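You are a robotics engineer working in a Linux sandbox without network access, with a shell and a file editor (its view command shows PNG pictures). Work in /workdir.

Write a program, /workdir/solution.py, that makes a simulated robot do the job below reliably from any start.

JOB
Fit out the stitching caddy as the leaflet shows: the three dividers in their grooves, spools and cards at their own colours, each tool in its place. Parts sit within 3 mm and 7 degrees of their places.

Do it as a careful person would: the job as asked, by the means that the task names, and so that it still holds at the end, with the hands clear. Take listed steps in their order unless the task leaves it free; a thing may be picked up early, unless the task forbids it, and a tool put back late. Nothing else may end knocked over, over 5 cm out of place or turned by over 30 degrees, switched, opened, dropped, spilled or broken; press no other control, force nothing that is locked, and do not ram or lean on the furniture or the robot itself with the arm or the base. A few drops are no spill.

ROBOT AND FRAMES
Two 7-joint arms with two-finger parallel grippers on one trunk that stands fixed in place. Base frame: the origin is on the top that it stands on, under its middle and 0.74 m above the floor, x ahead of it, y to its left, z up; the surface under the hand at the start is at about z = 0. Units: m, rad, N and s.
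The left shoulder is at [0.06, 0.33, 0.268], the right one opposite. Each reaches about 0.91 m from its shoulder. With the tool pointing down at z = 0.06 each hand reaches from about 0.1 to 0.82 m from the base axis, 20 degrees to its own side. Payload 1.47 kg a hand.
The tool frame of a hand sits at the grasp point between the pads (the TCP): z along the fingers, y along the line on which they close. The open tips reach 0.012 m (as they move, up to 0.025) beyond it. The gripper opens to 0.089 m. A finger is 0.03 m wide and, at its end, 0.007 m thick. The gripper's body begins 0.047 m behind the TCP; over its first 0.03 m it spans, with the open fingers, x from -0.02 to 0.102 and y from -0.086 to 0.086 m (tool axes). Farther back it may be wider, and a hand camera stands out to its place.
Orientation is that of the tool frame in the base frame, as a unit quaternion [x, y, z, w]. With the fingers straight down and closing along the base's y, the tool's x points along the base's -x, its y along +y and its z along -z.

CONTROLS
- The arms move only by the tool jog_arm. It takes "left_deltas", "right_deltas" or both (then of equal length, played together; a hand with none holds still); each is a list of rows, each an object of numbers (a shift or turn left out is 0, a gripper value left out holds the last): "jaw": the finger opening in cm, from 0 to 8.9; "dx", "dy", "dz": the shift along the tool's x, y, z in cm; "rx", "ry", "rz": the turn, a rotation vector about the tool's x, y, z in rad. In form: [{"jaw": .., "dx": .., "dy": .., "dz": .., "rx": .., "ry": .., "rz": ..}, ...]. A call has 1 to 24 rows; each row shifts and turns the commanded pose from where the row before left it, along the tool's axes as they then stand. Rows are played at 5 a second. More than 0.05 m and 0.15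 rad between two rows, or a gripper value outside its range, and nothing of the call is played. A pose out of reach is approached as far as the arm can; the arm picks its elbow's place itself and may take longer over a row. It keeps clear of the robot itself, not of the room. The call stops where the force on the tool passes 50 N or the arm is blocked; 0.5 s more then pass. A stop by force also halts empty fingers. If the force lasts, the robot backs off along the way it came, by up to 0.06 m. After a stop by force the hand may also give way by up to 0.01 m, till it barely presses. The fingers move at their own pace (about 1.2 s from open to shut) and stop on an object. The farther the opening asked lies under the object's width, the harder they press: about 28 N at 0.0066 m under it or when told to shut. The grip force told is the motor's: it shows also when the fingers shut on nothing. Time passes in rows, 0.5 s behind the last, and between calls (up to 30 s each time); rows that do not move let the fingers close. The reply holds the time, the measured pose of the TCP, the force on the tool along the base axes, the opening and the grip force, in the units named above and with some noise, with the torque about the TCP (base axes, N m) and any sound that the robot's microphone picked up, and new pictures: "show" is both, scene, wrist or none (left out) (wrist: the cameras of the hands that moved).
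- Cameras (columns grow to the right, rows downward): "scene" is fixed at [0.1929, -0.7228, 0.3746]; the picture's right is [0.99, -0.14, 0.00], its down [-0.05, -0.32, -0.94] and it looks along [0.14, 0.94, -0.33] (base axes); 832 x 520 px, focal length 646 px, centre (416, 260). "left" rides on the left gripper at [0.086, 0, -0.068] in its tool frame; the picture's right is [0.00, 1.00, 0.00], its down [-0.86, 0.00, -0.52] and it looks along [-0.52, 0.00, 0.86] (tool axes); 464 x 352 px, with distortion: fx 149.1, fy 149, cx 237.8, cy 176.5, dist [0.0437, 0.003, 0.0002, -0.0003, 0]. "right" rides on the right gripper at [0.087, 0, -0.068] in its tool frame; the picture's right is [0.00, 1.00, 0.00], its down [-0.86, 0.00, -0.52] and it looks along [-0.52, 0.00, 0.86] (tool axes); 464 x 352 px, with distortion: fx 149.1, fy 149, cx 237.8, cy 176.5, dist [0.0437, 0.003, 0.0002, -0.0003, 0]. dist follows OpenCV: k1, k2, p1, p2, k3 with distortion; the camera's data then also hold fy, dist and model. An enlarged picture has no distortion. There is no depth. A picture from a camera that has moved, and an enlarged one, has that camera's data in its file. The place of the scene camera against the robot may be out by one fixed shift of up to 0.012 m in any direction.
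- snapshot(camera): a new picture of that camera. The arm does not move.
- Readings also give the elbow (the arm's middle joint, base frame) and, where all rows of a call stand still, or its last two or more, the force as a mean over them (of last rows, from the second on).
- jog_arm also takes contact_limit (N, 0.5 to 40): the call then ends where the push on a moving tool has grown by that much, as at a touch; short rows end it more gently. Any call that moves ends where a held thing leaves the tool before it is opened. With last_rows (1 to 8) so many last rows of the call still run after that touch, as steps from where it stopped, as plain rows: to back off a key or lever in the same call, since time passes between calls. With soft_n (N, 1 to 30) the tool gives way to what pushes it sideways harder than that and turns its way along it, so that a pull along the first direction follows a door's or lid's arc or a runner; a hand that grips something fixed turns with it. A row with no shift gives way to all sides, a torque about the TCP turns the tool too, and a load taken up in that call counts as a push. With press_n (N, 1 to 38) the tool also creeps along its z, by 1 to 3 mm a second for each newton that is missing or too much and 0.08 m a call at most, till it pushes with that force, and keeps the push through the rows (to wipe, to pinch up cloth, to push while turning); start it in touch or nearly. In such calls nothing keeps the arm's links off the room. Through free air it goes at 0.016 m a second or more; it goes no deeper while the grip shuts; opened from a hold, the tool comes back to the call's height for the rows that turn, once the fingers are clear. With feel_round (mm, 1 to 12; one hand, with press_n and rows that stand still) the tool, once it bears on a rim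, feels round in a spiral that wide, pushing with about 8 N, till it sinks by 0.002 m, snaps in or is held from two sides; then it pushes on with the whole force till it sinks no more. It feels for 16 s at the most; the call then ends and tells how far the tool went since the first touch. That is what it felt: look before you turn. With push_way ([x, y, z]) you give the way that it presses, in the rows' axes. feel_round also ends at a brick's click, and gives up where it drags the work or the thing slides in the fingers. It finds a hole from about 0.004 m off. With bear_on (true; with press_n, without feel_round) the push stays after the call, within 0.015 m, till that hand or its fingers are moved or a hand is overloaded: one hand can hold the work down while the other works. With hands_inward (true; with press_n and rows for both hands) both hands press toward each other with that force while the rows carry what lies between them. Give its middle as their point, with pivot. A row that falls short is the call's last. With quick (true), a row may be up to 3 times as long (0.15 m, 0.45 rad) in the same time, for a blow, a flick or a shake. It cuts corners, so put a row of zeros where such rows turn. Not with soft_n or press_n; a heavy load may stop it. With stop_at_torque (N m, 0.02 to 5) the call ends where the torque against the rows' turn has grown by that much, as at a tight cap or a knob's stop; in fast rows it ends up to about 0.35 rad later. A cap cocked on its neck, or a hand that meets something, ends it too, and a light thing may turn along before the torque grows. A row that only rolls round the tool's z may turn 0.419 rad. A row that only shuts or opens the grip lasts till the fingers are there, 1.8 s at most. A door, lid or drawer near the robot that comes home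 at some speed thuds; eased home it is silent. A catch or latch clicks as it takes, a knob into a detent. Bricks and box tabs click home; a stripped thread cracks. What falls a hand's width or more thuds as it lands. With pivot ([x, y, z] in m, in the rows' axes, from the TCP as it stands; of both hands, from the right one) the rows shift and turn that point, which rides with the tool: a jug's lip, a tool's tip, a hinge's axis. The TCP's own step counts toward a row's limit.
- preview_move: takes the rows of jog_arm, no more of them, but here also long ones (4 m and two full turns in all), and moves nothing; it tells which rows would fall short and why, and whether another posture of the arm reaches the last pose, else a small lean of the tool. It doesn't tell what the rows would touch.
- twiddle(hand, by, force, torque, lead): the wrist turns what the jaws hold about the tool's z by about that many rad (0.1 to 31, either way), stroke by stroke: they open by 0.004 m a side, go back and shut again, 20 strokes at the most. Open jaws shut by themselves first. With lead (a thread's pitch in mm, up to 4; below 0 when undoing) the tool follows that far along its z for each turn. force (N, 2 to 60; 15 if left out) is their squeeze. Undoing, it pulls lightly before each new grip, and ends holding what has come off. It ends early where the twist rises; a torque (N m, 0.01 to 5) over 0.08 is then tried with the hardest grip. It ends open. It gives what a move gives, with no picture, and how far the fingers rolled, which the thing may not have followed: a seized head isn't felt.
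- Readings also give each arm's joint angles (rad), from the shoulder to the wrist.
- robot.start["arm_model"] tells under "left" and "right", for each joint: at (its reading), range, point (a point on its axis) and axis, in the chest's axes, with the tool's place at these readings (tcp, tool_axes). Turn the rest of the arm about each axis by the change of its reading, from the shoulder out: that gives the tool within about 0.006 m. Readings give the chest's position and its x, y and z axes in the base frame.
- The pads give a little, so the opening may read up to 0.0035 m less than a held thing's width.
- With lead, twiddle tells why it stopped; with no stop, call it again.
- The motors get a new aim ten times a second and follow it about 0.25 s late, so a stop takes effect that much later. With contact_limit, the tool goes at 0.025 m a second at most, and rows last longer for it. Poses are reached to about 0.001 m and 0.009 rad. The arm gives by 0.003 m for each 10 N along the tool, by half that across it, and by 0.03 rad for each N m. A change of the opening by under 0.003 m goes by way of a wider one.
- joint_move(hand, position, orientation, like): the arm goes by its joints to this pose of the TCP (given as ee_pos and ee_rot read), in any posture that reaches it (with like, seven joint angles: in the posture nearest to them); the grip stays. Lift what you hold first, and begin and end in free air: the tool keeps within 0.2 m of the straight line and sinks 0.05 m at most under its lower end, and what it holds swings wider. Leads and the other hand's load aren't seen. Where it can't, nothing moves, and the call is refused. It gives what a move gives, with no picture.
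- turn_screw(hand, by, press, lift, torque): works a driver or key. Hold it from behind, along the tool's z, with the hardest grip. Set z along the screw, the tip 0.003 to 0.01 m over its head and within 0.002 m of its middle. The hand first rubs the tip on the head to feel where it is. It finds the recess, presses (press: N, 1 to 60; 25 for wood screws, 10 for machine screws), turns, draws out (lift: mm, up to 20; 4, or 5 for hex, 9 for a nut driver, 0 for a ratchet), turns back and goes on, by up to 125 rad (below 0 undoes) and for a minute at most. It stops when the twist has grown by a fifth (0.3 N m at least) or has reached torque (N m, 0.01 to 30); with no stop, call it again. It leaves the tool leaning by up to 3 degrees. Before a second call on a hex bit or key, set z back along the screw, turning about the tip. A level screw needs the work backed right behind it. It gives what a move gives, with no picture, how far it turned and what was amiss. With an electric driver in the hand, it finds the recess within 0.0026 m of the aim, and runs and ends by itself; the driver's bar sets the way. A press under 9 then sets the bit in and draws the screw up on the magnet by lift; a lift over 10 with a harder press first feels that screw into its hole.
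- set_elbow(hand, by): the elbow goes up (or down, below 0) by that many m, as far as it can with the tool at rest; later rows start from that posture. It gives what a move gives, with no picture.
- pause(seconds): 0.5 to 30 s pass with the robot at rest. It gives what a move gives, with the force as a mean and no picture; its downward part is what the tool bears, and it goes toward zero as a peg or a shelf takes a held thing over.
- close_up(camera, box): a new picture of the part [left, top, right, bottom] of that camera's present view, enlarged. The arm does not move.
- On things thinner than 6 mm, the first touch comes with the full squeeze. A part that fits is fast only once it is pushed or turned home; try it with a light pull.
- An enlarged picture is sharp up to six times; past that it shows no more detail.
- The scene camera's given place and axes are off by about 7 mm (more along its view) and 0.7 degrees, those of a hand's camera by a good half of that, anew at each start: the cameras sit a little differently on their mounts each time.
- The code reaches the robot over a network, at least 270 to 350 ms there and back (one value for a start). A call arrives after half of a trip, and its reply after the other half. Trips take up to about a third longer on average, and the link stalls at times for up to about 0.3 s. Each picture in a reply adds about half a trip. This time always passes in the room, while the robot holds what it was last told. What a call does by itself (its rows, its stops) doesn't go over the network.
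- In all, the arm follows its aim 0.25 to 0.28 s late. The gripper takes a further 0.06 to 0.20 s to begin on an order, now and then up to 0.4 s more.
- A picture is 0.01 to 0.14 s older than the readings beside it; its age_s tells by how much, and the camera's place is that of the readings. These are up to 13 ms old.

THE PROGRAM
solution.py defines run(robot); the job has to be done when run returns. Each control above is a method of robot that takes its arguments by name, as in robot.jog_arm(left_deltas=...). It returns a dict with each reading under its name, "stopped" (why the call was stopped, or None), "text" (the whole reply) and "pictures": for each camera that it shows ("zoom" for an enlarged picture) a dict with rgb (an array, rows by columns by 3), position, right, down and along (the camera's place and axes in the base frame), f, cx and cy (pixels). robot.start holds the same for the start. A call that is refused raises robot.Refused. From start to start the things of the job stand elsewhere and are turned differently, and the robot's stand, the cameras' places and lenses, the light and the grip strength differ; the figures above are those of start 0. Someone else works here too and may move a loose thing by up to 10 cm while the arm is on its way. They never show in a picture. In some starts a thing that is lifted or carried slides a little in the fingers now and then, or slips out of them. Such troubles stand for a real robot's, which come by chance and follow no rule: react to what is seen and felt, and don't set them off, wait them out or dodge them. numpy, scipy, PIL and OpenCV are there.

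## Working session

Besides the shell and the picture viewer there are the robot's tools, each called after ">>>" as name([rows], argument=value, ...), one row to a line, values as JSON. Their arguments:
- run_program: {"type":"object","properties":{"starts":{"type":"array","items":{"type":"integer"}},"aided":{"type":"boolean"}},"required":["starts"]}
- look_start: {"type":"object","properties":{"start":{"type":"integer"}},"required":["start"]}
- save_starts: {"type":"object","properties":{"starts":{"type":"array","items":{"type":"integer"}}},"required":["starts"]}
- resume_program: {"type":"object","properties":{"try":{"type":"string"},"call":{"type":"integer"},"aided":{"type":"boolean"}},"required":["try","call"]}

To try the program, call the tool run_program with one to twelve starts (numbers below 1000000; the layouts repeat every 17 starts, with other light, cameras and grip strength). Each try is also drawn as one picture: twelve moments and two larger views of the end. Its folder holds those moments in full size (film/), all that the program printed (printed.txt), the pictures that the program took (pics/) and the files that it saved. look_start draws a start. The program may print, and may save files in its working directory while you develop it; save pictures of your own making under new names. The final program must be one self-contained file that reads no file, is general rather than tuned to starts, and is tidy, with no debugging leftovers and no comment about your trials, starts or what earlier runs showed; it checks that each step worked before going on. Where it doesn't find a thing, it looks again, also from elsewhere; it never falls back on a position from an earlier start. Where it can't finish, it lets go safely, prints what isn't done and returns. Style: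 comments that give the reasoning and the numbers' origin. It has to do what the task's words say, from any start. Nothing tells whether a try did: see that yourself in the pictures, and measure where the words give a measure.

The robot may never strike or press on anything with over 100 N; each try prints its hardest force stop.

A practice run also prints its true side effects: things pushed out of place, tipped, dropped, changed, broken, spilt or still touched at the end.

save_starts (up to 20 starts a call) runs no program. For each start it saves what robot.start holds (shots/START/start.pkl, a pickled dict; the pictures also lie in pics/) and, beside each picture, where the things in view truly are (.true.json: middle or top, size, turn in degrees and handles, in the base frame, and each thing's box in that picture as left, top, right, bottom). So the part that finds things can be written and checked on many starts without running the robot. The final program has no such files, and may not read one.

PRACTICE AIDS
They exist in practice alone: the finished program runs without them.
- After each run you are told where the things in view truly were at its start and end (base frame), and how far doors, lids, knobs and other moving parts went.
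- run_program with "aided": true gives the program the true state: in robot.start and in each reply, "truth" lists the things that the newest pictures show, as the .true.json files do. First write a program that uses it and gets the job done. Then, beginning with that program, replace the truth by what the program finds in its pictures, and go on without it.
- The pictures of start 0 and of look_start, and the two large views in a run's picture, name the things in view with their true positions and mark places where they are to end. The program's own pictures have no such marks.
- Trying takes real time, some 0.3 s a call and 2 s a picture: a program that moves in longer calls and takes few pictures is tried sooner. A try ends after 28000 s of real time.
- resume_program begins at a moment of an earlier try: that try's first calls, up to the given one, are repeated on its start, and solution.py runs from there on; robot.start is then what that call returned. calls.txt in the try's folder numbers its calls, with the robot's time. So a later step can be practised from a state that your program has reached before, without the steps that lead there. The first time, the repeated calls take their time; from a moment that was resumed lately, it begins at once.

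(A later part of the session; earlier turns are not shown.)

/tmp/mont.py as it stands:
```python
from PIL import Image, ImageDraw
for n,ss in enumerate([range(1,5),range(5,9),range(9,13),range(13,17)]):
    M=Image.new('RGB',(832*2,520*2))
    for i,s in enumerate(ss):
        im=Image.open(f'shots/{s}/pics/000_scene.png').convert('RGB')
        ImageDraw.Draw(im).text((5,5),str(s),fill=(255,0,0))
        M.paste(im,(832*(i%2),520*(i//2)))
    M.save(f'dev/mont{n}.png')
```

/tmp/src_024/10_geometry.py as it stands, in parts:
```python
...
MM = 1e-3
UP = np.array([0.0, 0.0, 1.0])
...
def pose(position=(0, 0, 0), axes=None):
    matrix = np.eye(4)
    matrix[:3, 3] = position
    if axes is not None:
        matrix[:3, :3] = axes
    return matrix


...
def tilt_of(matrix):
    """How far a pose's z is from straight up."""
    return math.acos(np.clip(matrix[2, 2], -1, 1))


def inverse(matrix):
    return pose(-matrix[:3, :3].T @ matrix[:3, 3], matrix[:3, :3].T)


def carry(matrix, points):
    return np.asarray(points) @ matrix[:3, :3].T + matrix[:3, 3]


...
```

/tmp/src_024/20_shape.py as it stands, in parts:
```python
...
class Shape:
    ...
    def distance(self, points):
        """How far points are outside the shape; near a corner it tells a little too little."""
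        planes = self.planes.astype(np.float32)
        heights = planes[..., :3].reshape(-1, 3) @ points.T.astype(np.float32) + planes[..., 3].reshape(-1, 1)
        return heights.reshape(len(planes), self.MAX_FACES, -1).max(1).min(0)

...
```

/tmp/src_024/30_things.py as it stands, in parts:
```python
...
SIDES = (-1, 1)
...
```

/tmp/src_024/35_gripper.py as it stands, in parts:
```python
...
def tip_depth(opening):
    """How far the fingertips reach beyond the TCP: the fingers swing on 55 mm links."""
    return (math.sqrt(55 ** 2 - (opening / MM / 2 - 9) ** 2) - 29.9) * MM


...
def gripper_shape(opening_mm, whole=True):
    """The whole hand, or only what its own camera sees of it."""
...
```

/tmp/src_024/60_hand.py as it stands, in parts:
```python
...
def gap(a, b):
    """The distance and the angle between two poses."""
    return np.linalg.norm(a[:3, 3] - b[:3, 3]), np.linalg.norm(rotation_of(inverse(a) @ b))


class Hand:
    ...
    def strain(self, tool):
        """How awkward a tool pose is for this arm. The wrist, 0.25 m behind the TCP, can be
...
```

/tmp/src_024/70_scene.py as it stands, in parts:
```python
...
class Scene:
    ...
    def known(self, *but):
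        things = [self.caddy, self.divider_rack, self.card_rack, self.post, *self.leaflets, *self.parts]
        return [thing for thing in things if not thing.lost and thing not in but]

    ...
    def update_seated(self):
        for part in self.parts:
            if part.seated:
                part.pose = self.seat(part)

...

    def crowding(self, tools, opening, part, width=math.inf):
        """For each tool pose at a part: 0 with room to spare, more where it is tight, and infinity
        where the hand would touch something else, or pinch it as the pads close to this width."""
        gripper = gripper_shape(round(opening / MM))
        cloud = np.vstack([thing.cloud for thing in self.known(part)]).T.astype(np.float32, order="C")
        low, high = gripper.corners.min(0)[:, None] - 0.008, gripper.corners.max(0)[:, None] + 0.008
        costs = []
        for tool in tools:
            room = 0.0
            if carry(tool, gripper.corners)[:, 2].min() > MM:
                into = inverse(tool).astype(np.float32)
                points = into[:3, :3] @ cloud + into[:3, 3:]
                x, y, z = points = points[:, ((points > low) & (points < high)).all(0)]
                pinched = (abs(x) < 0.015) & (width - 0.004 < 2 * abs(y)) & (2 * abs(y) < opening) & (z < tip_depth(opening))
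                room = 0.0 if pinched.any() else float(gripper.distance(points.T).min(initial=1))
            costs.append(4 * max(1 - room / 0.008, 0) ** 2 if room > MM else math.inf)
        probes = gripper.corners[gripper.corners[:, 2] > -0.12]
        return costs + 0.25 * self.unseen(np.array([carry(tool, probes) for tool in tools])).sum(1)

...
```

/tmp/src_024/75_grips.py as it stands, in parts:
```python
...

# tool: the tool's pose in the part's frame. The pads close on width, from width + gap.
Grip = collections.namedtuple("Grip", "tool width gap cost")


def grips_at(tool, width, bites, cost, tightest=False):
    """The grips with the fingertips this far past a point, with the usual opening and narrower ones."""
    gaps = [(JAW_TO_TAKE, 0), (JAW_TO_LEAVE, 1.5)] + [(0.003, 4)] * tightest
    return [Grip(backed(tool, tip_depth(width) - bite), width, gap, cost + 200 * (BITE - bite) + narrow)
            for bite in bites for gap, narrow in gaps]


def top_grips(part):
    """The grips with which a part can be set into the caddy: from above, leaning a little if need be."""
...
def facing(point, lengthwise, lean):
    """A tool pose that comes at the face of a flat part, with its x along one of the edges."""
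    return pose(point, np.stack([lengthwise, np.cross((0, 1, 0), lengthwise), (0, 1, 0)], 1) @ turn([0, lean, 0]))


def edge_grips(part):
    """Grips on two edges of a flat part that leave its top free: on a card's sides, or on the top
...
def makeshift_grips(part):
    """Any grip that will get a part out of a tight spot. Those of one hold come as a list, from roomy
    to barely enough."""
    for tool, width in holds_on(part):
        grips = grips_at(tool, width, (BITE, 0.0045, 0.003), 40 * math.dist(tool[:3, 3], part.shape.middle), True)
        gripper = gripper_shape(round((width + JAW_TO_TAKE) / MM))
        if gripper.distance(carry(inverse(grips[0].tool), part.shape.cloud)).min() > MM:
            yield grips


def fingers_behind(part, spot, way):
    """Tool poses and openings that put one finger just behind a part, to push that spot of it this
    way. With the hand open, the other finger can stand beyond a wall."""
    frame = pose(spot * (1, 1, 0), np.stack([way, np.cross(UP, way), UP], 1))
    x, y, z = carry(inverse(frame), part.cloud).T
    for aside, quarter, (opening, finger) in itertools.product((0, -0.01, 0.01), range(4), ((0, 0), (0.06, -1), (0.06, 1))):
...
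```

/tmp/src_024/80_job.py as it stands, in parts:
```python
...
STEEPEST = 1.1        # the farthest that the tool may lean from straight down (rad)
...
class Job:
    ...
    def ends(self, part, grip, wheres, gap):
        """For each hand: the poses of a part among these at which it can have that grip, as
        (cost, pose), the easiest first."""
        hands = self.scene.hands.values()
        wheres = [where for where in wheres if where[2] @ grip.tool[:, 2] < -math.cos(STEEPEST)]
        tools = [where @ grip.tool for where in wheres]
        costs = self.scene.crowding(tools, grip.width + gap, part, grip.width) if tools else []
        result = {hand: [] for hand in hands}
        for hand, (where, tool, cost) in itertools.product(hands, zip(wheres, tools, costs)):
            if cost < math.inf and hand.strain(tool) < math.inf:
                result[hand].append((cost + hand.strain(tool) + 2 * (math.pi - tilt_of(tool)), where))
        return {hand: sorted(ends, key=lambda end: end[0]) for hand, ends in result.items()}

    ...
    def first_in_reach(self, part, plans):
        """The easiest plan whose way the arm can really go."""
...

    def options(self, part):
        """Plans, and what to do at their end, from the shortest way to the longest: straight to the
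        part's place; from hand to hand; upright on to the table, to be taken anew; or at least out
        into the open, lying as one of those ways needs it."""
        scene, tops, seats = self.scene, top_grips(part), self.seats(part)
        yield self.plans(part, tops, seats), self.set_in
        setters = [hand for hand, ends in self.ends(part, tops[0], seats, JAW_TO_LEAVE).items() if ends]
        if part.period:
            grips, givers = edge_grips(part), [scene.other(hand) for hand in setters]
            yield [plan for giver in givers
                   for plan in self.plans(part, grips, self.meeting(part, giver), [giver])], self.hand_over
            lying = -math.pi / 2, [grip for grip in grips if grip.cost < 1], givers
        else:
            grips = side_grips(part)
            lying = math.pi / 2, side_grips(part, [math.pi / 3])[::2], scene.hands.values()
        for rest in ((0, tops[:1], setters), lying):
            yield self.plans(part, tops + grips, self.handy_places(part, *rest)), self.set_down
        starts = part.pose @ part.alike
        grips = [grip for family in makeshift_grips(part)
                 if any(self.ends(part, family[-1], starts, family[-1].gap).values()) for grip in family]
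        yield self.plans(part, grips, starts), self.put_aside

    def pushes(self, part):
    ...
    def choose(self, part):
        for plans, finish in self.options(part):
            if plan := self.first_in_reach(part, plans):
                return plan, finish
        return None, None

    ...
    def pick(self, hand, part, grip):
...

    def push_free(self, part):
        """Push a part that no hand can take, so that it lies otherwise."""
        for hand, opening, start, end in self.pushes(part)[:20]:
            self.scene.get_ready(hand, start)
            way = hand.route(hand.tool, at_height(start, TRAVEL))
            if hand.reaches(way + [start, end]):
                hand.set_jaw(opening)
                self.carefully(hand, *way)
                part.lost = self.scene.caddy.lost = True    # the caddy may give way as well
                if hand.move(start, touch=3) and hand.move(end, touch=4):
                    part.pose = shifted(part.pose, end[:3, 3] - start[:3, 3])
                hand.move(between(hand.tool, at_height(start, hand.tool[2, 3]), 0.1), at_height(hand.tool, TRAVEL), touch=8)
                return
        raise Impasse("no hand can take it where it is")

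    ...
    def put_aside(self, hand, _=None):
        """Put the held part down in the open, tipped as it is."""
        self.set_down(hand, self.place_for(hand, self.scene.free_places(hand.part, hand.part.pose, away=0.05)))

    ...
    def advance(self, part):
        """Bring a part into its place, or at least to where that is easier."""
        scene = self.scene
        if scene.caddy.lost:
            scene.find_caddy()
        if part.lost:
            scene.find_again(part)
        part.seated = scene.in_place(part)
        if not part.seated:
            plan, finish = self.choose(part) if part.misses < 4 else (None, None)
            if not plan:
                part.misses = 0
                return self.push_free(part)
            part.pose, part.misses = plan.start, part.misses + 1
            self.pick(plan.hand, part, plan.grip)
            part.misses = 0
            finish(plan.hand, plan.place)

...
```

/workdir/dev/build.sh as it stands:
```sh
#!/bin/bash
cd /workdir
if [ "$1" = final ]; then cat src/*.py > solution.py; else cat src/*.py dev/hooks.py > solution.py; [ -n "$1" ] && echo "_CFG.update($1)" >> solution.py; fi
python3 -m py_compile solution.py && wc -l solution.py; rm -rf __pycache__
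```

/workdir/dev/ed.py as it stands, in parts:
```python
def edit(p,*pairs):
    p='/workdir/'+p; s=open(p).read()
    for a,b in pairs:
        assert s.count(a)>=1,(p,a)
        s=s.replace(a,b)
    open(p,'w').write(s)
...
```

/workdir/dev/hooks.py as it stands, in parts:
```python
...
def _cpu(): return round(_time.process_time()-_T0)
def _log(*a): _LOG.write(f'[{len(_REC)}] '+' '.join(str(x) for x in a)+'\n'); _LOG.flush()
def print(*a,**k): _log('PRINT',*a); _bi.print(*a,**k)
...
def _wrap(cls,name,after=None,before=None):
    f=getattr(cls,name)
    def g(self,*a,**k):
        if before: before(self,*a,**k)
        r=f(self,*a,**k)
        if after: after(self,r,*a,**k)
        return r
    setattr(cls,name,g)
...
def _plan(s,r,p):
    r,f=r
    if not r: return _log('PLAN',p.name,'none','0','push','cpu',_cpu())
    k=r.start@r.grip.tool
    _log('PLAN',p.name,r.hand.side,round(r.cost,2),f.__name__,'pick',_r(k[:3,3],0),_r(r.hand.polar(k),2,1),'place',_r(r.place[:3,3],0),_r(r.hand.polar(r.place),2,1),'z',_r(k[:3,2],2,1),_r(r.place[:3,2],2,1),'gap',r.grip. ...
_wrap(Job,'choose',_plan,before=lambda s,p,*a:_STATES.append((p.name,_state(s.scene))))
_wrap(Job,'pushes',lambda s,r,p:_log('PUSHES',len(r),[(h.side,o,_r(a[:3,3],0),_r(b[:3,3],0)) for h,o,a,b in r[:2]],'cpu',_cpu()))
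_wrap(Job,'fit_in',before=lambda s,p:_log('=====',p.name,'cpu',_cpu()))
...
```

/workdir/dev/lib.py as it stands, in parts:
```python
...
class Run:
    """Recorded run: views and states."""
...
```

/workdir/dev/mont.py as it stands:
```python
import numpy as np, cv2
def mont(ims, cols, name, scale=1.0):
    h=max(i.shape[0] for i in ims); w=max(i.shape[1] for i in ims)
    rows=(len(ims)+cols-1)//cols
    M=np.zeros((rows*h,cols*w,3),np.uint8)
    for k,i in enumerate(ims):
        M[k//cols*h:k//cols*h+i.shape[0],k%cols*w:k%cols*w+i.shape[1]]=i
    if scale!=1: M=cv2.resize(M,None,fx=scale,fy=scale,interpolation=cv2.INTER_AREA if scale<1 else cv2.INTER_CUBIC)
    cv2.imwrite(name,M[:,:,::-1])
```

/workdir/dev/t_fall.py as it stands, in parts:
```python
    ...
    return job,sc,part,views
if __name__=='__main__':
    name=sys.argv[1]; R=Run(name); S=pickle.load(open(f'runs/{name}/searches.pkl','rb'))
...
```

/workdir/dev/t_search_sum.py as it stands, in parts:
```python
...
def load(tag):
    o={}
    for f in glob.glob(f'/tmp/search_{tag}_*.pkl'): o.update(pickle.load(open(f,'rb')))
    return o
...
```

```bash
cd /workdir; python3 - <<'EOF'
import sys,cv2; sys.path.insert(0,'dev')
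from mont import mont
L=[(8,154),(8,158),(8,462),(10,136),(10,159),(10,334),(14,281),(14,293),(14,558)]
ims=[cv2.imread(f'runs/024_start{s}/ov/{i:03d}.jpg')[:,:,::-1] for s,i in L]
mont(ims,3,'dev/a.png',0.85)
EOF
for s in 8 14; do grep "PLAN\|PUSHES\|PRINT\|DROP\|SITS.*False" runs/024_start$s/log.txt | cut -c1-190 | sed -n '/card/,$p' | head -60; echo; done
```

```text
[318] PLAN teal card right 0.05 set_in pick [331.0, -158.0, 61.0] [0.57, 0.32, -0.57] place [286.0, -53.0, 69.0] [0.89, 0.36, -0.86] z [-0.0, -0.0, -1.0] [-0.0, 0.0, -1.0] gap 0.011 w 2.1 gc
[346] PLAN orange card right 0.08 set_in pick [331.0, -204.0, 61.0] [0.44, 0.3, -0.44] place [285.0, -17.0, 69.0] [0.95, 0.39, -0.92] z [-0.0, -0.0, -1.0] [-0.0, 0.0, -1.0] gap 0.011 w 2.1 g
[356] DROP orange card
[357] PRINT orange card: let go for practice
[395] PLAN orange card left 6.91 hand_over pick [318.0, -115.0, 26.0] [-1.05, 0.51, -0.52] place [330.0, 5.0, 206.0] [-0.88, 0.42, -0.69] z [0.01, 0.02, -1.0] [-0.0, -0.47, -0.88] gap 0.011 
[418] PRINT orange card: the fingers did not get hold of it
[459] PLAN orange card none 0 push cpu 198
[459] PUSHES 6 [('right', 0.06, [294.0, -67.0, 29.0], [298.0, -68.0, 29.0]), ('right', 0.06, [294.0, -67.0, 31.0], [298.0, -68.0, 31.0])] cpu 199
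[515] PLAN orange card none 0 push cpu 231
[515] PUSHES 0 [] cpu 233
[515] PRINT orange card: no hand can take it where it is
[519] PLAN purple card right 0.31 set_in pick [259.0, -158.0, 61.0] [0.71, 0.26, -0.71] place [359.0, -52.0, 69.0] [0.75, 0.41, -0.72] z [-0.0, -0.0, -1.0] [-0.0, 0.0, -1.0] gap 0.011 w 2.1 
[529] PRINT purple card: it slipped out of the fingers
[568] PLAN purple card right 0.19 set_in pick [259.0, -160.0, 61.0] [0.71, 0.26, -0.71] place [359.0, -52.0, 69.0] [0.75, 0.41, -0.72] z [-0.0, 0.04, -1.0] [-0.0, 0.0, -1.0] gap 0.011 w 2.1 
[596] PLAN pink card right 0.35 set_in pick [259.0, -204.0, 61.0] [0.56, 0.24, -0.57] place [357.0, -16.0, 69.0] [0.81, 0.43, -0.79] z [0.0, 0.0, -1.0] [-0.0, 0.0, -1.0] gap 0.011 w 2.1 gc 0
[623] PLAN thimble right 2.38 set_in pick [305.0, -278.0, 30.0] [0.21, 0.25, 0.58] place [356.0, 26.0, 58.0] [0.88, 0.46, 0.72] z [0.0, -0.0, -1.0] [-0.0, 0.0, -1.0] gap 0.011 w 17.6 gc 0.0 
[634] DROP thimble
[635] PRINT thimble: let go for practice
[681] PLAN thimble none 0 push cpu 342
[681] PUSHES 588 [('right', 0.06, [338.0, -29.0, 60.0], [406.0, -28.0, 60.0]), ('right', 0.06, [338.0, -29.0, 60.0], [406.0, -27.0, 60.0])] cpu 383
[742] PLAN thimble left 6.79 set_down pick [408.0, -50.0, 71.0] [-0.83, 0.52, 0.75] place [360.0, 276.0, 30.0] [-0.18, 0.3, -1.39] z [-0.32, -0.0, -0.95] [-0.0, -0.87, -0.5] gap 0.011 w 17.6
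[752] PRINT thimble: it slipped out of the fingers
[790] PLAN thimble left 7.56 set_down pick [409.0, -47.0, 70.0] [-0.82, 0.51, 0.68] place [360.0, 276.0, 30.0] [-0.18, 0.3, -1.39] z [-0.42, -0.06, -0.91] [-0.0, -0.87, -0.5] gap 0.011 w 17.
[843] PLAN thimble left 2.87 set_in pick [360.0, 249.0, 30.0] [-0.26, 0.31, -0.78] place [364.0, 27.0, 58.0] [-0.78, 0.43, -0.7] z [0.0, -0.0, -1.0] [-0.0, 0.0, -1.0] gap 0.011 w 17.6 gc 0.0
[873] PLAN needle case right 0.03 set_in pick [410.0, -240.0, 71.0] [0.25, 0.36, 0.8] place [362.0, 62.0, 79.0] [0.91, 0.49, 0.75] z [-0.0, -0.0, -1.0] [-0.0, 0.0, -1.0] gap 0.011 w 17.7 gc 
[905] PLAN pincushion right 1.42 set_in pick [162.0, 2.0, 44.0] [1.27, 0.35, -0.75] place [291.0, 38.0, 52.0] [1.01, 0.43, -0.93] z [-0.0, -0.0, -1.0] [-0.0, 0.0, -1.0] gap 0.011 w 38.0 gc 0
[915] DROP pincushion
[916] PRINT pincushion: let go for practice
[954] PLAN pincushion left 3.8 set_down pick [122.0, 11.0, 34.0] [-1.38, 0.32, 1.55] place [428.0, -212.0, 37.0] [-0.97, 0.65, 0.45] z [-0.49, -0.04, -0.87] [0.75, -0.43, -0.5] gap 0.011 w 3
[1008] PLAN pincushion right 1.17 set_in pick [443.0, -219.0, 44.0] [0.28, 0.4, -0.81] place [291.0, 38.0, 52.0] [1.01, 0.43, -0.93] z [-0.0, -0.0, -1.0] [-0.0, 0.0, -1.0] gap 0.011 w 38.0 g
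[1043] SITS purple card False 2.7 7.0
[1076] PLAN orange card none 0 push cpu 520
[1076] PUSHES 6 [('right', 0.06, [307.0, -72.0, 25.0], [311.0, -72.0, 25.0]), ('right', 0.06, [307.0, -72.0, 28.0], [311.0, -72.0, 28.0])] cpu 521
[1130] PLAN orange card none 0 push cpu 548
[1130] PUSHES 12 [('right', 0.06, [307.0, -72.0, 26.0], [315.0, -72.0, 26.0]), ('right', 0.06, [307.0, -72.0, 29.0], [315.0, -72.0, 29.0])] cpu 550
[1185] PLAN orange card none 0 push cpu 578
[1185] PUSHES 12 [('right', 0.06, [306.0, -72.0, 27.0], [310.0, -72.0, 27.0]), ('right', 0.06, [306.0, -72.0, 30.0], [310.0, -72.0, 30.0])] cpu 580
[1239] PLAN orange card none 0 push cpu 611
[1239] PUSHES 0 [] cpu 613
[1239] PRINT orange card: no hand can take it where it is
[1274] PLAN purple card right 0.27 set_in pick [369.0, -43.0, 68.0] [0.75, 0.42, -0.66] place [371.0, -50.0, 69.0] [0.73, 0.42, -0.65] z [0.01, -0.13, -0.99] [-0.0, 0.0, -1.0] gap 0.011 w 2.
[1298] SITS purple card False 0.8 1.0
[1298] PRINT purple card: it is not seen to sit in its place
[1374] PLAN orange card none 0 push cpu 784
[1374] PUSHES 6 [('right', 0.06, [306.0, -72.0, 26.0], [310.0, -71.0, 26.0]), ('right', 0.06, [306.0, -72.0, 29.0], [310.0, -71.0, 29.0])] cpu 785
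[1428] PLAN orange card none 0 push cpu 817
[1428] PUSHES 6 [('right', 0.06, [306.0, -72.0, 26.0], [310.0, -71.0, 26.0]), ('right', 0.06, [306.0, -72.0, 29.0], [310.0, -71.0, 29.0])] cpu 819
[1482] PLAN orange card none 0 push cpu 849
[1482] PUSHES 6 [('right', 0.06, [307.0, -72.0, 26.0], [315.0, -72.0, 26.0]), ('right', 0.06, [307.0, -72.0, 29.0], [315.0, -72.0, 29.0])] cpu 851
[1536] PLAN orange card none 0 push cpu 883
[1536] PUSHES 0 [] cpu 885
[1536] PRINT orange card: no hand can take it where it is
[1580] PLAN orange card none 0 push cpu 925
[1580] PUSHES 12 [('right', 0.06, [306.0, -72.0, 26.0], [314.0, -71.0, 26.0]), ('right', 0.06, [306.0, -72.0, 29.0], [314.0, -71.0, 29.0])] cpu 927
[1635] PLAN orange card none 0 push cpu 958
[1635] PUSHES 6 [('right', 0.06, [308.0, -71.0, 27.0], [312.0, -71.0, 27.0]), ('right', 0.06, [308.0, -71.0, 30.0], [312.0, -71.0, 30.0])] cpu 960
[1689] PLAN orange card none 0 push cpu 988
[1689] PUSHES 6 [('right', 0.06, [308.0, -72.0, 27.0], [312.0, -71.0, 27.0]), ('right', 0.06, [308.0, -72.0, 30.0], [312.0, -71.0, 30.0])] cpu 990
[1743] PLAN orange card none 0 push cpu 1014
[1743] PUSHES 6 [('right', 0.06, [308.0, -71.0, 30.0], [312.0, -71.0, 30.0]), ('right', 0.06, [308.0, -71.0, 32.0], [312.0, -71.0, 32.0])] cpu 1015

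[448] PLAN teal card right 0.03 set_in pick [332.0, -156.0, 61.0] [0.57, 0.32, -0.58] place [299.0, -86.0, 69.0] [0.8, 0.34, -0.7] z [-0.0, 0.0, -1.0] [-0.0, 0.0, -1.0] gap 0.011 w 2.1 gc 0.
[458] DROP teal card
[459] PRINT teal card: let go for practice
[496] PLAN teal card right 7.87 hand_over pick [328.0, -130.0, 38.0] [0.64, 0.33, 1.01] place [330.0, -4.0, 207.0] [0.88, 0.42, -2.45] z [0.0, -0.12, -0.99] [0.0, 0.88, -0.47] gap 0.011 w 34
[545] PLAN orange card right 0.06 set_in pick [332.0, -202.0, 61.0] [0.44, 0.3, -0.45] place [294.0, -49.0, 69.0] [0.88, 0.37, -0.79] z [-0.0, 0.0, -1.0] [-0.0, 0.0, -1.0] gap 0.011 w 2.1 gc
[558] PRINT orange card: it slipped out of the fingers
[597] PLAN orange card right 0.29 set_in pick [295.0, -57.0, 68.0] [0.86, 0.36, -0.77] place [294.0, -50.0, 69.0] [0.87, 0.37, -0.79] z [-0.01, 0.13, -0.99] [-0.0, 0.0, -1.0] gap 0.011 w 2.1
[630] PLAN purple card right 0.06 set_in pick [260.0, -156.0, 61.0] [0.72, 0.26, -0.71] place [370.0, -79.0, 69.0] [0.68, 0.4, -0.59] z [-0.0, -0.0, -1.0] [0.0, 0.0, -1.0] gap 0.011 w 2.1 gc
[640] DROP purple card
[641] PRINT purple card: let go for practice
[679] PLAN purple card left 8.01 hand_over pick [357.0, -70.0, 45.0] [-0.93, 0.5, -0.68] place [330.0, 1.0, 213.0] [-0.88, 0.43, 2.45] z [0.01, -0.11, -0.99] [-0.0, -0.71, -0.71] gap 0.011 w
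[728] PLAN pink card right 0.32 set_in pick [259.0, -202.0, 61.0] [0.57, 0.24, -0.57] place [366.0, -43.0, 69.0] [0.75, 0.42, -0.67] z [-0.0, 0.0, -1.0] [0.0, 0.0, -1.0] gap 0.011 w 2.1 gc 0
[738] DROP pink card
[739] PRINT pink card: let go for practice
[772] PLAN pink card none 0 push cpu 332
[772] PUSHES 100 [('right', 0.06, [343.0, -18.0, 42.0], [340.0, -21.0, 42.0]), ('right', 0.06, [343.0, -18.0, 45.0], [340.0, -21.0, 45.0])] cpu 335
[828] PLAN pink card none 0 push cpu 368
[828] PUSHES 58 [('right', 0.06, [342.0, -19.0, 41.0], [340.0, -22.0, 41.0]), ('right', 0.06, [342.0, -19.0, 44.0], [340.0, -22.0, 44.0])] cpu 371
[883] PLAN pink card none 0 push cpu 403
[883] PUSHES 56 [('right', 0.06, [389.0, -95.0, 42.0], [385.0, -96.0, 42.0]), ('left', 0, [370.0, -55.0, 45.0], [366.0, -56.0, 45.0])] cpu 404
[938] PLAN pink card none 0 push cpu 441
[938] PUSHES 0 [] cpu 441
[938] PRINT pink card: no hand can take it where it is
[942] PLAN thimble right 4.03 set_in pick [500.0, -176.0, 29.0] [0.34, 0.47, -0.08] place [363.0, -7.0, 57.0] [0.82, 0.44, 0.84] z [0.29, 0.08, -0.96] [-0.03, 0.29, -0.96] gap 0.011 w 17.6 g
[970] PLAN needle case left 0.83 set_in pick [181.0, 76.0, 71.0] [-1.13, 0.28, 0.34] place [359.0, 32.0, 79.0] [-0.78, 0.42, -0.44] z [-0.0, -0.0, -1.0] [-0.0, 0.0, -1.0] gap 0.011 w 17.7 gc
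[997] PLAN pincushion left 10.05 set_in pick [127.0, 224.0, 42.0] [-1.01, 0.13, -2.39] place [294.0, 16.0, 50.0] [-0.93, 0.39, -1.34] z [-0.5, 0.14, -0.85] [-0.34, -0.4, -0.85] gap 0.011 w 3
[1036] SITS teal card False 2.4 7.7
[1036] SITS purple card False 2.5 7.9
[1073] PLAN teal card right 0.28 set_in pick [296.0, -78.0, 68.0] [0.82, 0.34, -0.73] place [297.0, -85.0, 69.0] [0.8, 0.34, -0.72] z [0.01, -0.13, -0.99] [-0.0, 0.0, -1.0] gap 0.011 w 2.1 g
[1134] PLAN purple card right 0.67 set_in pick [370.0, -87.0, 68.0] [0.67, 0.39, -0.58] place [369.0, -79.0, 69.0] [0.68, 0.4, -0.6] z [-0.01, 0.13, -0.99] [-0.0, 0.0, -1.0] gap 0.011 w 2.1 
[1146] PRINT purple card: it slipped out of the fingers
[1185] PLAN purple card right 2.38 set_in pick [377.0, -114.0, 65.0] [0.6, 0.38, -0.49] place [369.0, -79.0, 69.0] [0.68, 0.4, -0.6] z [-0.11, 0.59, -0.8] [-0.0, 0.0, -1.0] gap 0.011 w 2.1 g
[1251] PLAN pink card none 0 push cpu 604
[1251] PUSHES 28 [('right', 0.06, [377.0, -84.0, 41.0], [373.0, -85.0, 41.0]), ('left', 0.06, [377.0, -84.0, 41.0], [373.0, -85.0, 41.0])] cpu 605
[1306] PLAN pink card none 0 push cpu 637
[1306] PUSHES 52 [('right', 0.06, [377.0, -84.0, 41.0], [373.0, -84.0, 41.0]), ('right', 0.06, [377.0, -82.0, 41.0], [373.0, -82.0, 41.0])] cpu 638
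[1361] PLAN pink card none 0 push cpu 675
[1361] PUSHES 0 [] cpu 676
[1361] PRINT pink card: no hand can take it where it is
[1373] SITS teal card False 1.9 5.4
[1409] PLAN teal card right 0.21 set_in pick [295.0, -80.0, 68.0] [0.82, 0.34, -0.73] place [296.0, -85.0, 69.0] [0.8, 0.34, -0.72] z [0.01, -0.09, -1.0] [-0.0, 0.0, -1.0] gap 0.011 w 2.1 gc
[1436] SITS teal card False 2.1 5.8
[1436] PRINT teal card: it is not seen to sit in its place
[1472] PLAN teal card right 0.22 set_in pick [295.0, -80.0, 68.0] [0.82, 0.34, -0.74] place [296.0, -85.0, 69.0] [0.8, 0.34, -0.73] z [0.01, -0.1, -1.0] [-0.0, 0.0, -1.0] gap 0.011 w 2.1 gc 
[1527] PLAN pink card none 0 push cpu 805
[1527] PUSHES 32 [('right', 0.06, [375.0, -82.0, 42.0], [371.0, -83.0, 42.0]), ('left', 0.06, [375.0, -82.0, 42.0], [371.0, -83.0, 42.0])] cpu 806
[1582] PLAN pink card none 0 push cpu 844
[1582] PUSHES 26 [('right', 0.06, [376.0, -84.0, 42.0], [372.0, -85.0, 42.0]), ('left', 0.06, [376.0, -84.0, 42.0], [372.0, -85.0, 42.0])] cpu 846
[1637] PLAN pink card none 0 push cpu 874
[1637] PUSHES 28 [('right', 0.06, [376.0, -84.0, 42.0], [372.0, -84.0, 42.0]), ('left', 0.06, [376.0, -84.0, 42.0], [372.0, -84.0, 42.0])] cpu 875
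[1692] PLAN pink card none 0 push cpu 907
[1692] PUSHES 22 [('right', 0.06, [376.0, -84.0, 41.0], [372.0, -85.0, 41.0]), ('right', 0.06, [399.0, -49.0, 41.0], [395.0, -49.0, 41.0])] cpu 908
[1747] PLAN pink card none 0 push cpu 943
[1747] PUSHES 0 [] cpu 944
[1747] PRINT pink card: no hand can take it where it is
[1759] SITS purple card False 2.9 8.4
[1795] PLAN purple card right 0.76 set_in pick [370.0, -87.0, 69.0] [0.66, 0.39, -0.59] place [366.0, -79.0, 69.0] [0.69, 0.4, -0.61] z [-0.06, 0.13, -0.99] [-0.0, 0.0, -1.0] gap 0.011 w 2.1
[1891] PLAN pink card none 0 push cpu 1070
[1891] PUSHES 0 [] cpu 1070
[1891] PRINT pink card: no hand can take it where it is
```

View /workdir/dev/a.png

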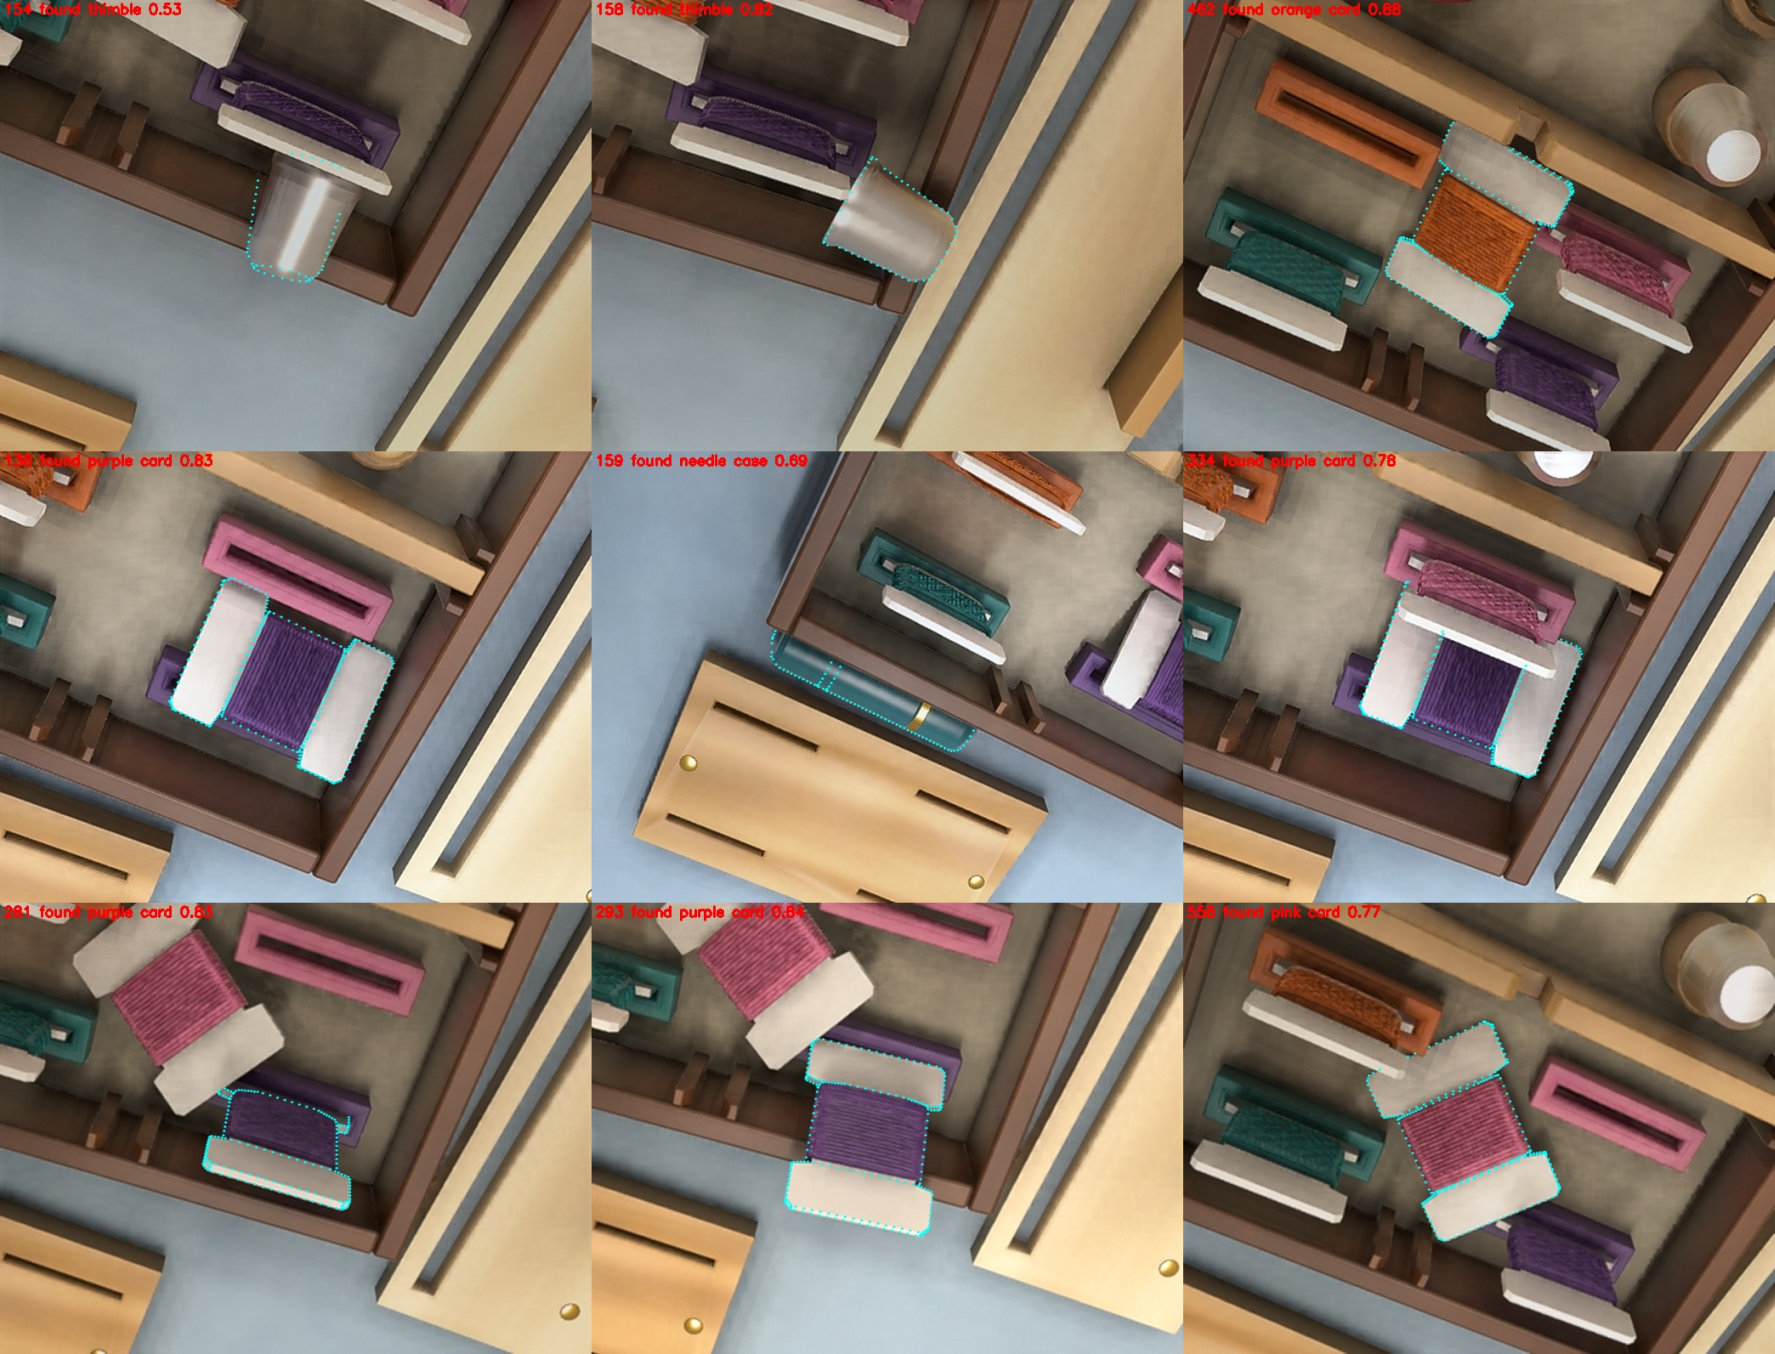

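```bash
cd /workdir; cat > dev/t_floss.py <<'EOF'
from lib import *
cases=[]
def setup(run,i,P,jobs={}):
    if run not in jobs: R=Run(run); jobs[run]=R.job(0),[x[1] for x in R.states[0][1]['things'][3:]]
    job,home=jobs[run]; sc=job.scene
    for k,p in enumerate(sc.parts): p.seated=k<i; p.pose=home[k]; p.lost=False
    sc.update_seated(); sc.parts[i].pose=P; return job,sc.parts[i]
def gen():
    for run,calls in (('024_start8',(459,515,1076,1946)),('024_start10',(652,752,824)),('024_start14',(772,828,938,1251,1979))):
        R=Run(run)
        for c in calls:
            k=[k for k,(n,s) in enumerate(R.states) if s['n']==c][0]; job=R.job(k); yield f'{run}:{c}',job,next(p for p in job.scene.parts if p.name==R.states[k][0] and not p.seated)
    for t in 'AB':
        drops=pickle.load(open(f'/tmp/drops{t}.pkl','rb')); prev=pickle.load(open(f'/tmp/c3{t}.pkl','rb'))
        for n,d in enumerate(drops):
            if prev[n][0]<0: yield (f'{t}{n}',*setup(*d))
def room(sc,tool,opening,part,width):
    gripper=gripper_shape(round(opening/MM)); best=(1,'')
    if carry(tool,gripper.corners)[:,2].min()<MM: return (-1,'table')
    for th in sc.known(part):
        x,y,z=(pts:=carry(inverse(tool),th.cloud)).T
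        if ((abs(x)<0.015)&(width-0.004<2*abs(y))&(2*abs(y)<opening)&(z<tip_depth(opening))).any(): return (-0.5,'pinch '+th.name)
        pts=pts[(abs(x)<0.11)&(abs(y)<0.09)&(z<0.04)]
        if len(pts): best=min(best,(float(gripper.distance(pts).min()),th.name))
    return best
def floss(part):
    x,y,z=np.eye(3)
    for s,(lw,w),o in itertools.product(SIDES,((x,0.0202),(z,0.0276)),(0,-0.005,0.005)):
        yield grips_at(facing(np.array((0,-0.00105,0.023))+o*lw,s*lw,0),w,[0],2,True)
if __name__=='__main__':
  for name,job,part in gen():
    sc=job.scene; line=f'{name} {part.name} tilt {math.degrees(tilt_of(part.pose)):.0f}:'
    sets=[('make',list(makeshift_grips(part)))]
    if 'card' in part.name: F=list(floss(part)); sets+=[('fz',[f for f in F if f[0].width<0.025]),('fx',[f for f in F if f[0].width>0.025]),('edge',[[g] for g in edge_grips(part) if g.gap<0.008])]
    for tag,fams in sets:
        r=[]
        for f in fams:
            g=f[-1]
            for w in (part.pose@part.alike)[::1 if part.period else 2]:
                t=w@g.tool
                if t[2,2]<-math.cos(STEEPEST) and min(h.strain(t) for h in sc.hands.values())<math.inf: r.append(room(sc,t,g.width+g.gap,part,g.width))
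        b=max(r,default=(-9,'')); line+=f' {tag} {b[0]*1000:.1f} {b[1][:9]} |'
    print(line,flush=True)
EOF
time python3 dev/t_floss.py
```

```text
024_start8:459 orange card tilt 89: make -2.1 teal card | fz -1.3 teal card | fx -3.2 caddy | edge -500.0 pinch cad |
024_start8:515 orange card tilt 90: make -1.9 caddy | fz 0.5 teal card | fx -3.4 caddy | edge -500.0 pinch tea |
024_start8:1076 orange card tilt 90: make -3.2 short div | fz -1.9 teal card | fx -500.0 pinch cad | edge -500.0 pinch cad |
024_start8:1946 orange card tilt 90: make -3.4 short div | fz -1.0 teal card | fx -500.0 pinch cad | edge -500.0 pinch cad |
024_start10:652 purple card tilt 91: make -1.5 caddy | fz 0.9 caddy | fx -2.3 caddy | edge -500.0 pinch cad |
024_start10:752 needle case tilt 90: make 1.0 card rack |
024_start10:824 purple card tilt 91: make -1.8 caddy | fz -500.0 pinch pin | fx -500.0 pinch pin | edge -500.0 pinch cad |
024_start14:772 pink card tilt 109: make -0.9 teal card | fz -7.8 orange ca | fx -3.9 teal card | edge -2.2 caddy |
024_start14:828 pink card tilt 108: make -1.6 caddy | fz -7.2 orange ca | fx -4.3 teal card | edge -2.9 caddy |
024_start14:938 pink card tilt 104: make -2.3 caddy | fz -7.2 orange ca | fx -4.1 teal card | edge -3.5 caddy |
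024_start14:1251 pink card tilt 103: make -2.0 caddy | fz -6.3 orange ca | fx -4.7 teal card | edge -3.5 caddy |
024_start14:1979 pink card tilt 105: make -0.9 caddy | fz -7.1 orange ca | fx -2.9 teal card | edge -2.5 teal card |
A38 pincushion tilt 90: make -500.0 pinch yel |
A54 yellow spool tilt 90: make -1.0 green spo |
A61 teal card tilt 109: make -0.7 caddy | fz 4.9 caddy | fx 0.7 caddy | edge -2.1 caddy |
A63 orange card tilt 95: make -1.7 caddy | fz 2.5 caddy | fx -2.4 caddy | edge -1.7 caddy |
A66 purple card tilt 98: make -2.7 caddy | fz -3.3 orange ca | fx -3.2 caddy | edge -500.0 pinch cad |
A67 purple card tilt 115: make -2.3 caddy | fz 2.1 caddy | fx 2.3 caddy | edge -0.4 caddy |
A68 purple card tilt 96: make -2.6 caddy | fz 2.5 caddy | fx -1.1 caddy | edge -2.2 caddy |
A77 needle case tilt 90: make -1.4 pink card |
A123 short divider tilt 90: make -2.0 caddy |
B61 orange card tilt 62: make -1.5 caddy | fz -2.8 short div | fx -0.0 caddy | edge -2.3 caddy |
B70 thimble tilt 115: make -500.0 pinch cad |
B99 orange card tilt 58: make -2.5 caddy | fz -500.0 pinch tea | fx -500.0 pinch tea | edge -2.7 caddy |
B110 thimble tilt 97: make -0.8 divider r |
B116 pincushion tilt 90: make 0.2 caddy |
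B123 short divider tilt 108: make -2.4 caddy |
real	1m4.750s
user	1m29.435s
sys	0m1.123s
```

```bash
cd /workdir; python3 - <<'EOF'
import sys; sys.path.insert(0,'/workdir/dev')
from ed import *
edit('src/75_grips.py',
("""# tool: the tool's pose in the part's frame. The pads close on width, from width + gap.
Grip = collections.namedtuple("Grip", "tool width gap cost")
""","""# tool: the tool's pose in the part's frame. The pads close on width, from width + gap.
# margin: the least room between the hand and other things.
Grip = collections.namedtuple("Grip", "tool width gap cost margin", defaults=[MM])
"""),
("""        if gripper.distance(carry(inverse(grips[0].tool), part.shape.cloud)).min() > MM:
            yield grips
""","""        if gripper.distance(carry(inverse(grips[0].tool), part.shape.cloud)).min() > MM:
            yield grips
    if part.name.endswith("card"):
        # The floss stands 3 mm proud. Fingertips that pinch it stand on the card, and need no room beside it.
        for (lengthwise, width), way, offset in itertools.product(
                ((np.array([1, 0, 0]), 0.0202), (UP, 0.0276)), SIDES, (0, -0.005, 0.005)):
            tool = facing((0, -part.width / 2, 0.023) + offset * lengthwise, way * lengthwise, 0)
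            yield grips_at(tool, width, [0], 100 * abs(offset), True)
"""))
edit('src/70_scene.py',
("""    def crowding(self, tools, opening, part, width=math.inf):
        \"\"\"For each tool pose at a part: 0 with room to spare, more where it is tight, and infinity
        where the hand would touch something else, or pinch it as the pads close to this width.\"\"\"""",
"""    def crowding(self, tools, opening, part, width=math.inf, margin=MM):
        \"\"\"For each tool pose at a part: 0 with room to spare, more where it is tight, and infinity where
        the hand would come within the margin of something else, or pinch it as the pads close to this width.\"\"\""""),
("            room = 0.0\n","            room = -math.inf\n"),
("room = 0.0 if pinched.any() else float(gripper.distance(points.T).min(initial=1))","room = room if pinched.any() else float(gripper.distance(points.T).min(initial=1))"),
("if room > MM else math.inf)","if room > margin else math.inf)"))
edit('src/80_job.py',
("grip.width + gap, part, grip.width) if tools","grip.width + gap, part, grip.width, grip.margin) if tools"),
("""    def options(self, part):
        \"\"\"Plans, and what to do at their end, from the shortest way to the longest: straight to the
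        part's place; from hand to hand; upright on to the table, to be taken anew; or at least out
        into the open, lying as one of those ways needs it.\"\"\"""",
"""    def ways_out(self, part, margin=MM):
        \"\"\"Plans that merely take a part up, with any grip at all.\"\"\"
        starts, grips = part.pose @ part.alike, []
        for family in makeshift_grips(part):
            family = [grip._replace(margin=margin) for grip in family]
            if any(self.ends(part, family[-1], starts, family[-1].gap).values()):
                grips += family
        return self.plans(part, grips, starts)

    def options(self, part):
        \"\"\"Plans, and what to do at their end, from the shortest way to the longest: straight to the
        part's place; from hand to hand; on to the table, upright or lying as one of those ways needs
        it; or just out into the open. The fingers come down by feel, so at worst they may brush a neighbour.\"\"\""""),
("""        starts = part.pose @ part.alike
        grips = [grip for family in makeshift_grips(part)
                 if any(self.ends(part, family[-1], starts, family[-1].gap).values()) for grip in family]
        yield self.plans(part, grips, starts), self.put_aside
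""","""        for margin in (MM, -MM):
            yield self.ways_out(part, margin), self.put_aside
"""),
("""    def push_free(self, part):
""","""    def hinders(self, neighbours, part):
        \"\"\"Whether a part could be taken if these were not there.\"\"\"
        for neighbour in neighbours:
            neighbour.lost = True
        plans = self.ways_out(part)
        for neighbour in neighbours:
            neighbour.lost = False
        return bool(plans)

    def make_room(self, part):
        \"\"\"Take out a part that is already in, if it keeps the fingers from one that fell beside it.\"\"\"
        distances = {other: cKDTree(other.cloud).query(part.cloud)[0].min() for other in self.scene.parts if other.seated}
        near = [other for other in sorted(distances, key=distances.get) if distances[other] < 0.025][:3]
        for group in itertools.chain(*(itertools.combinations(near, count) for count in (1, 2, 3))):
            for other in group if self.hinders(group, part) else ():
                if plan := self.first_in_reach(other, self.plans(other, top_grips(other), other.pose @ other.alike)):
                    other.pose, other.seated = plan.start, False
                    self.pick(plan.hand, other, plan.grip)
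                    self.put_aside(plan.hand)
                    return True
        return False

    def push_free(self, part):
"""),
("""            plan, finish = self.choose(part) if part.misses < 4 else (None, None)
            if not plan:
                part.misses = 0
                return self.push_free(part)
""","""            plan, finish = self.choose(part) if part.misses < 3 else (None, None)
            if not plan:
                part.misses = 0
                return self.make_room(part) or self.push_free(part)
"""))
edit('dev/hooks.py',("_wrap(Job,'pushes'","_wrap(Job,'hinders',lambda s,r,g,p:_log('HINDERS',[o.name for o in g],r,'cpu',_cpu()))\n_wrap(Job,'pushes'"),("'gc',round(r.grip.cost,1)","'gc',round(r.grip.cost,1),'m',r.grip.margin"))
EOF
cat > dev/t_floss2.py <<'EOF'
from t_floss import *
for name,job,part in gen():
    t=time.time(); line=f'{name} {part.name}:'
    for m in (MM,-MM):
        ps=job.ways_out(part,m)
        if ps: p=min(ps,key=lambda p:p.cost); line+=f' m{m*1000:.0f} w{p.grip.width*1000:.0f} gap{p.grip.gap*1000:.0f} c{p.cost:.1f}'; break
    if m<0:
        distances = {other: cKDTree(other.cloud).query(part.cloud)[0].min() for other in job.scene.parts if other.seated}
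        near = [other for other in sorted(distances, key=distances.get) if distances[other] < 0.025][:3]
        for group in itertools.chain(*(itertools.combinations(near, count) for count in (1, 2, 3))):
            if job.hinders(group,part): line+=f' | {[(o.name,bool(job.plans(o,top_grips(o),o.pose@o.alike))) for o in group]}'; break
        else: line+=' | no room'
    print(line,f'{time.time()-t:.0f}s',flush=True)
EOF
cat dev/res.py; python3 dev/res.py 024_start10 652 "count=1,budget=400"; (python3 dev/t_floss2.py > /tmp/f2.txt 2>&1 &)
```

```text
"""res.py RUN call [cfg] [script]: build solution.py that takes up the recorded state of that run at the last planning moment <= call."""
import sys,pickle,base64,zlib,subprocess
run,n=sys.argv[1],int(sys.argv[2]); cfg=sys.argv[3] if len(sys.argv)>3 else ''
start,rec=pickle.load(open(f'/workdir/runs/{run}/rec.pkl','rb')); fits,states=pickle.load(open(f'/workdir/runs/{run}/fits.pkl','rb'))
name,st=[s for s in states if s[1]['n']<=n][-1]
lens={k:{**{a:b for a,b in p.items() if a!='rgb'},'shape':p['rgb'].shape} for k,p in start['pictures'].items()}
subprocess.run(['/workdir/dev/build.sh']+([cfg] if cfg else []))
with open('/workdir/solution.py','a') as f:
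    f.write('\nimport base64,zlib\n_B="""'+base64.encodebytes(zlib.compress(pickle.dumps((name,st,lens)))).decode()+'"""\n_RESUME.append(_pk.loads(zlib.decompress(base64.b64decode(_B))))\n')
    if len(sys.argv)>4: f.write(open(sys.argv[4]).read())
print(name,'resume at call',st['n']+st.get('base',0))
2368 solution.py
pink card resume at call 652
```

```bash
cd /workdir; python3 dev/res.py 024_start10 652 "count=1,budget=400,refind=False"; sed -n '650,656p' runs/024_start10/calls.txt | cut -c1-150
```

```text
2368 solution.py
pink card resume at call 652
650 1256.2 s preview_move
651 1259.4 s jog_arm
652 1259.7 s close_up
653 1274.7 s jog_arm
654 1277.2 s joint_move
655 1277.5 s preview_move
656 1277.8 s preview_move
```

>>> resume_program(try="024_start10", call=652, aided=true)

```text
start 10: the program ran to its end; ended at 1384 s after 69 calls; force stops 1, the hardest at 56 N; side effects: none; picture: runs/025_start10/film.png
truly, at the start (base frame, m): stitching caddy middle [0.323, 0.001, 0.021], turned -91.0 degrees; handle divider middle [0.476, 0.03, 0.037], turned -90.0 degrees; short divider middle [0.43, 0.113, 0.014], turned -90.0 degrees; short divider middle [0.43, -0.053, 0.014], turned -90.0 degrees; silk spool middle [0.377, 0.234, 0.02], turned 179.0 degrees; silk spool middle [0.213, 0.246, 0.02], turned -5.0 degrees; silk spool middle [0.158, 0.168, 0.02], turned -25.0 degrees; floss card middle [0.259, -0.203, 0.023], turned -90.0 degrees; floss card middle [0.259, -0.157, 0.023], turned -90.0 degrees; floss card middle [0.331, -0.203, 0.023], turned -90.0 degrees; floss card middle [0.331, -0.157, 0.023], turned -90.0 degrees; barrel pincushion middle [0.36, 0.292, 0.024], turned -138.0 degrees; needle case middle [0.172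, -0.221, 0.034], turned 40.0 degrees; steel thimble middle [0.44, -0.191, 0.011], turned -115.0 degrees; caddy leaflet middle [0.602, 0.031, 0.133], turned -88.0 degrees; spindle gear middle [0.375, -0.36, 0.037], turned -90.0 degrees
truly, at the end (base frame, m): stitching caddy middle [0.323, 0.003, 0.021], turned -91.0 degrees; handle divider middle [0.476, 0.03, 0.037], turned -90.0 degrees; short divider middle [0.324, 0.041, 0.022], turned -1.0 degrees; short divider middle [0.323, -0.035, 0.022], turned -1.0 degrees; silk spool middle [0.314, 0.18, 0.02], turned 161.0 degrees; silk spool middle [0.105, 0.072, 0.02], turned -85.0 degrees; silk spool middle [0.316, 0.092, 0.022], turned 90.0 degrees; silk spool middle [0.278, 0.083, 0.023], turned 22.0 degrees; floss card middle [0.259, -0.203, 0.023], turned -90.0 degrees; floss card middle [0.358, -0.093, 0.031], turned -91.0 degrees; floss card middle [0.314, -0.128, 0.02], turned -91.0 degrees; floss card middle [0.285, -0.094, 0.031], turned -91.0 degrees; barrel pincushion middle [0.36, 0.292, 0.024], turned -138.0 degrees; needle case middle [0.172, -0.221, 0.034], turned 40.0 degrees; steel thimble middle [0.44, -0.191, 0.011], turned -115.0 degrees; caddy leaflet middle [0.602, 0.031, 0.133], turned -88.0 degrees
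purple card: it is not where it was
budget
```

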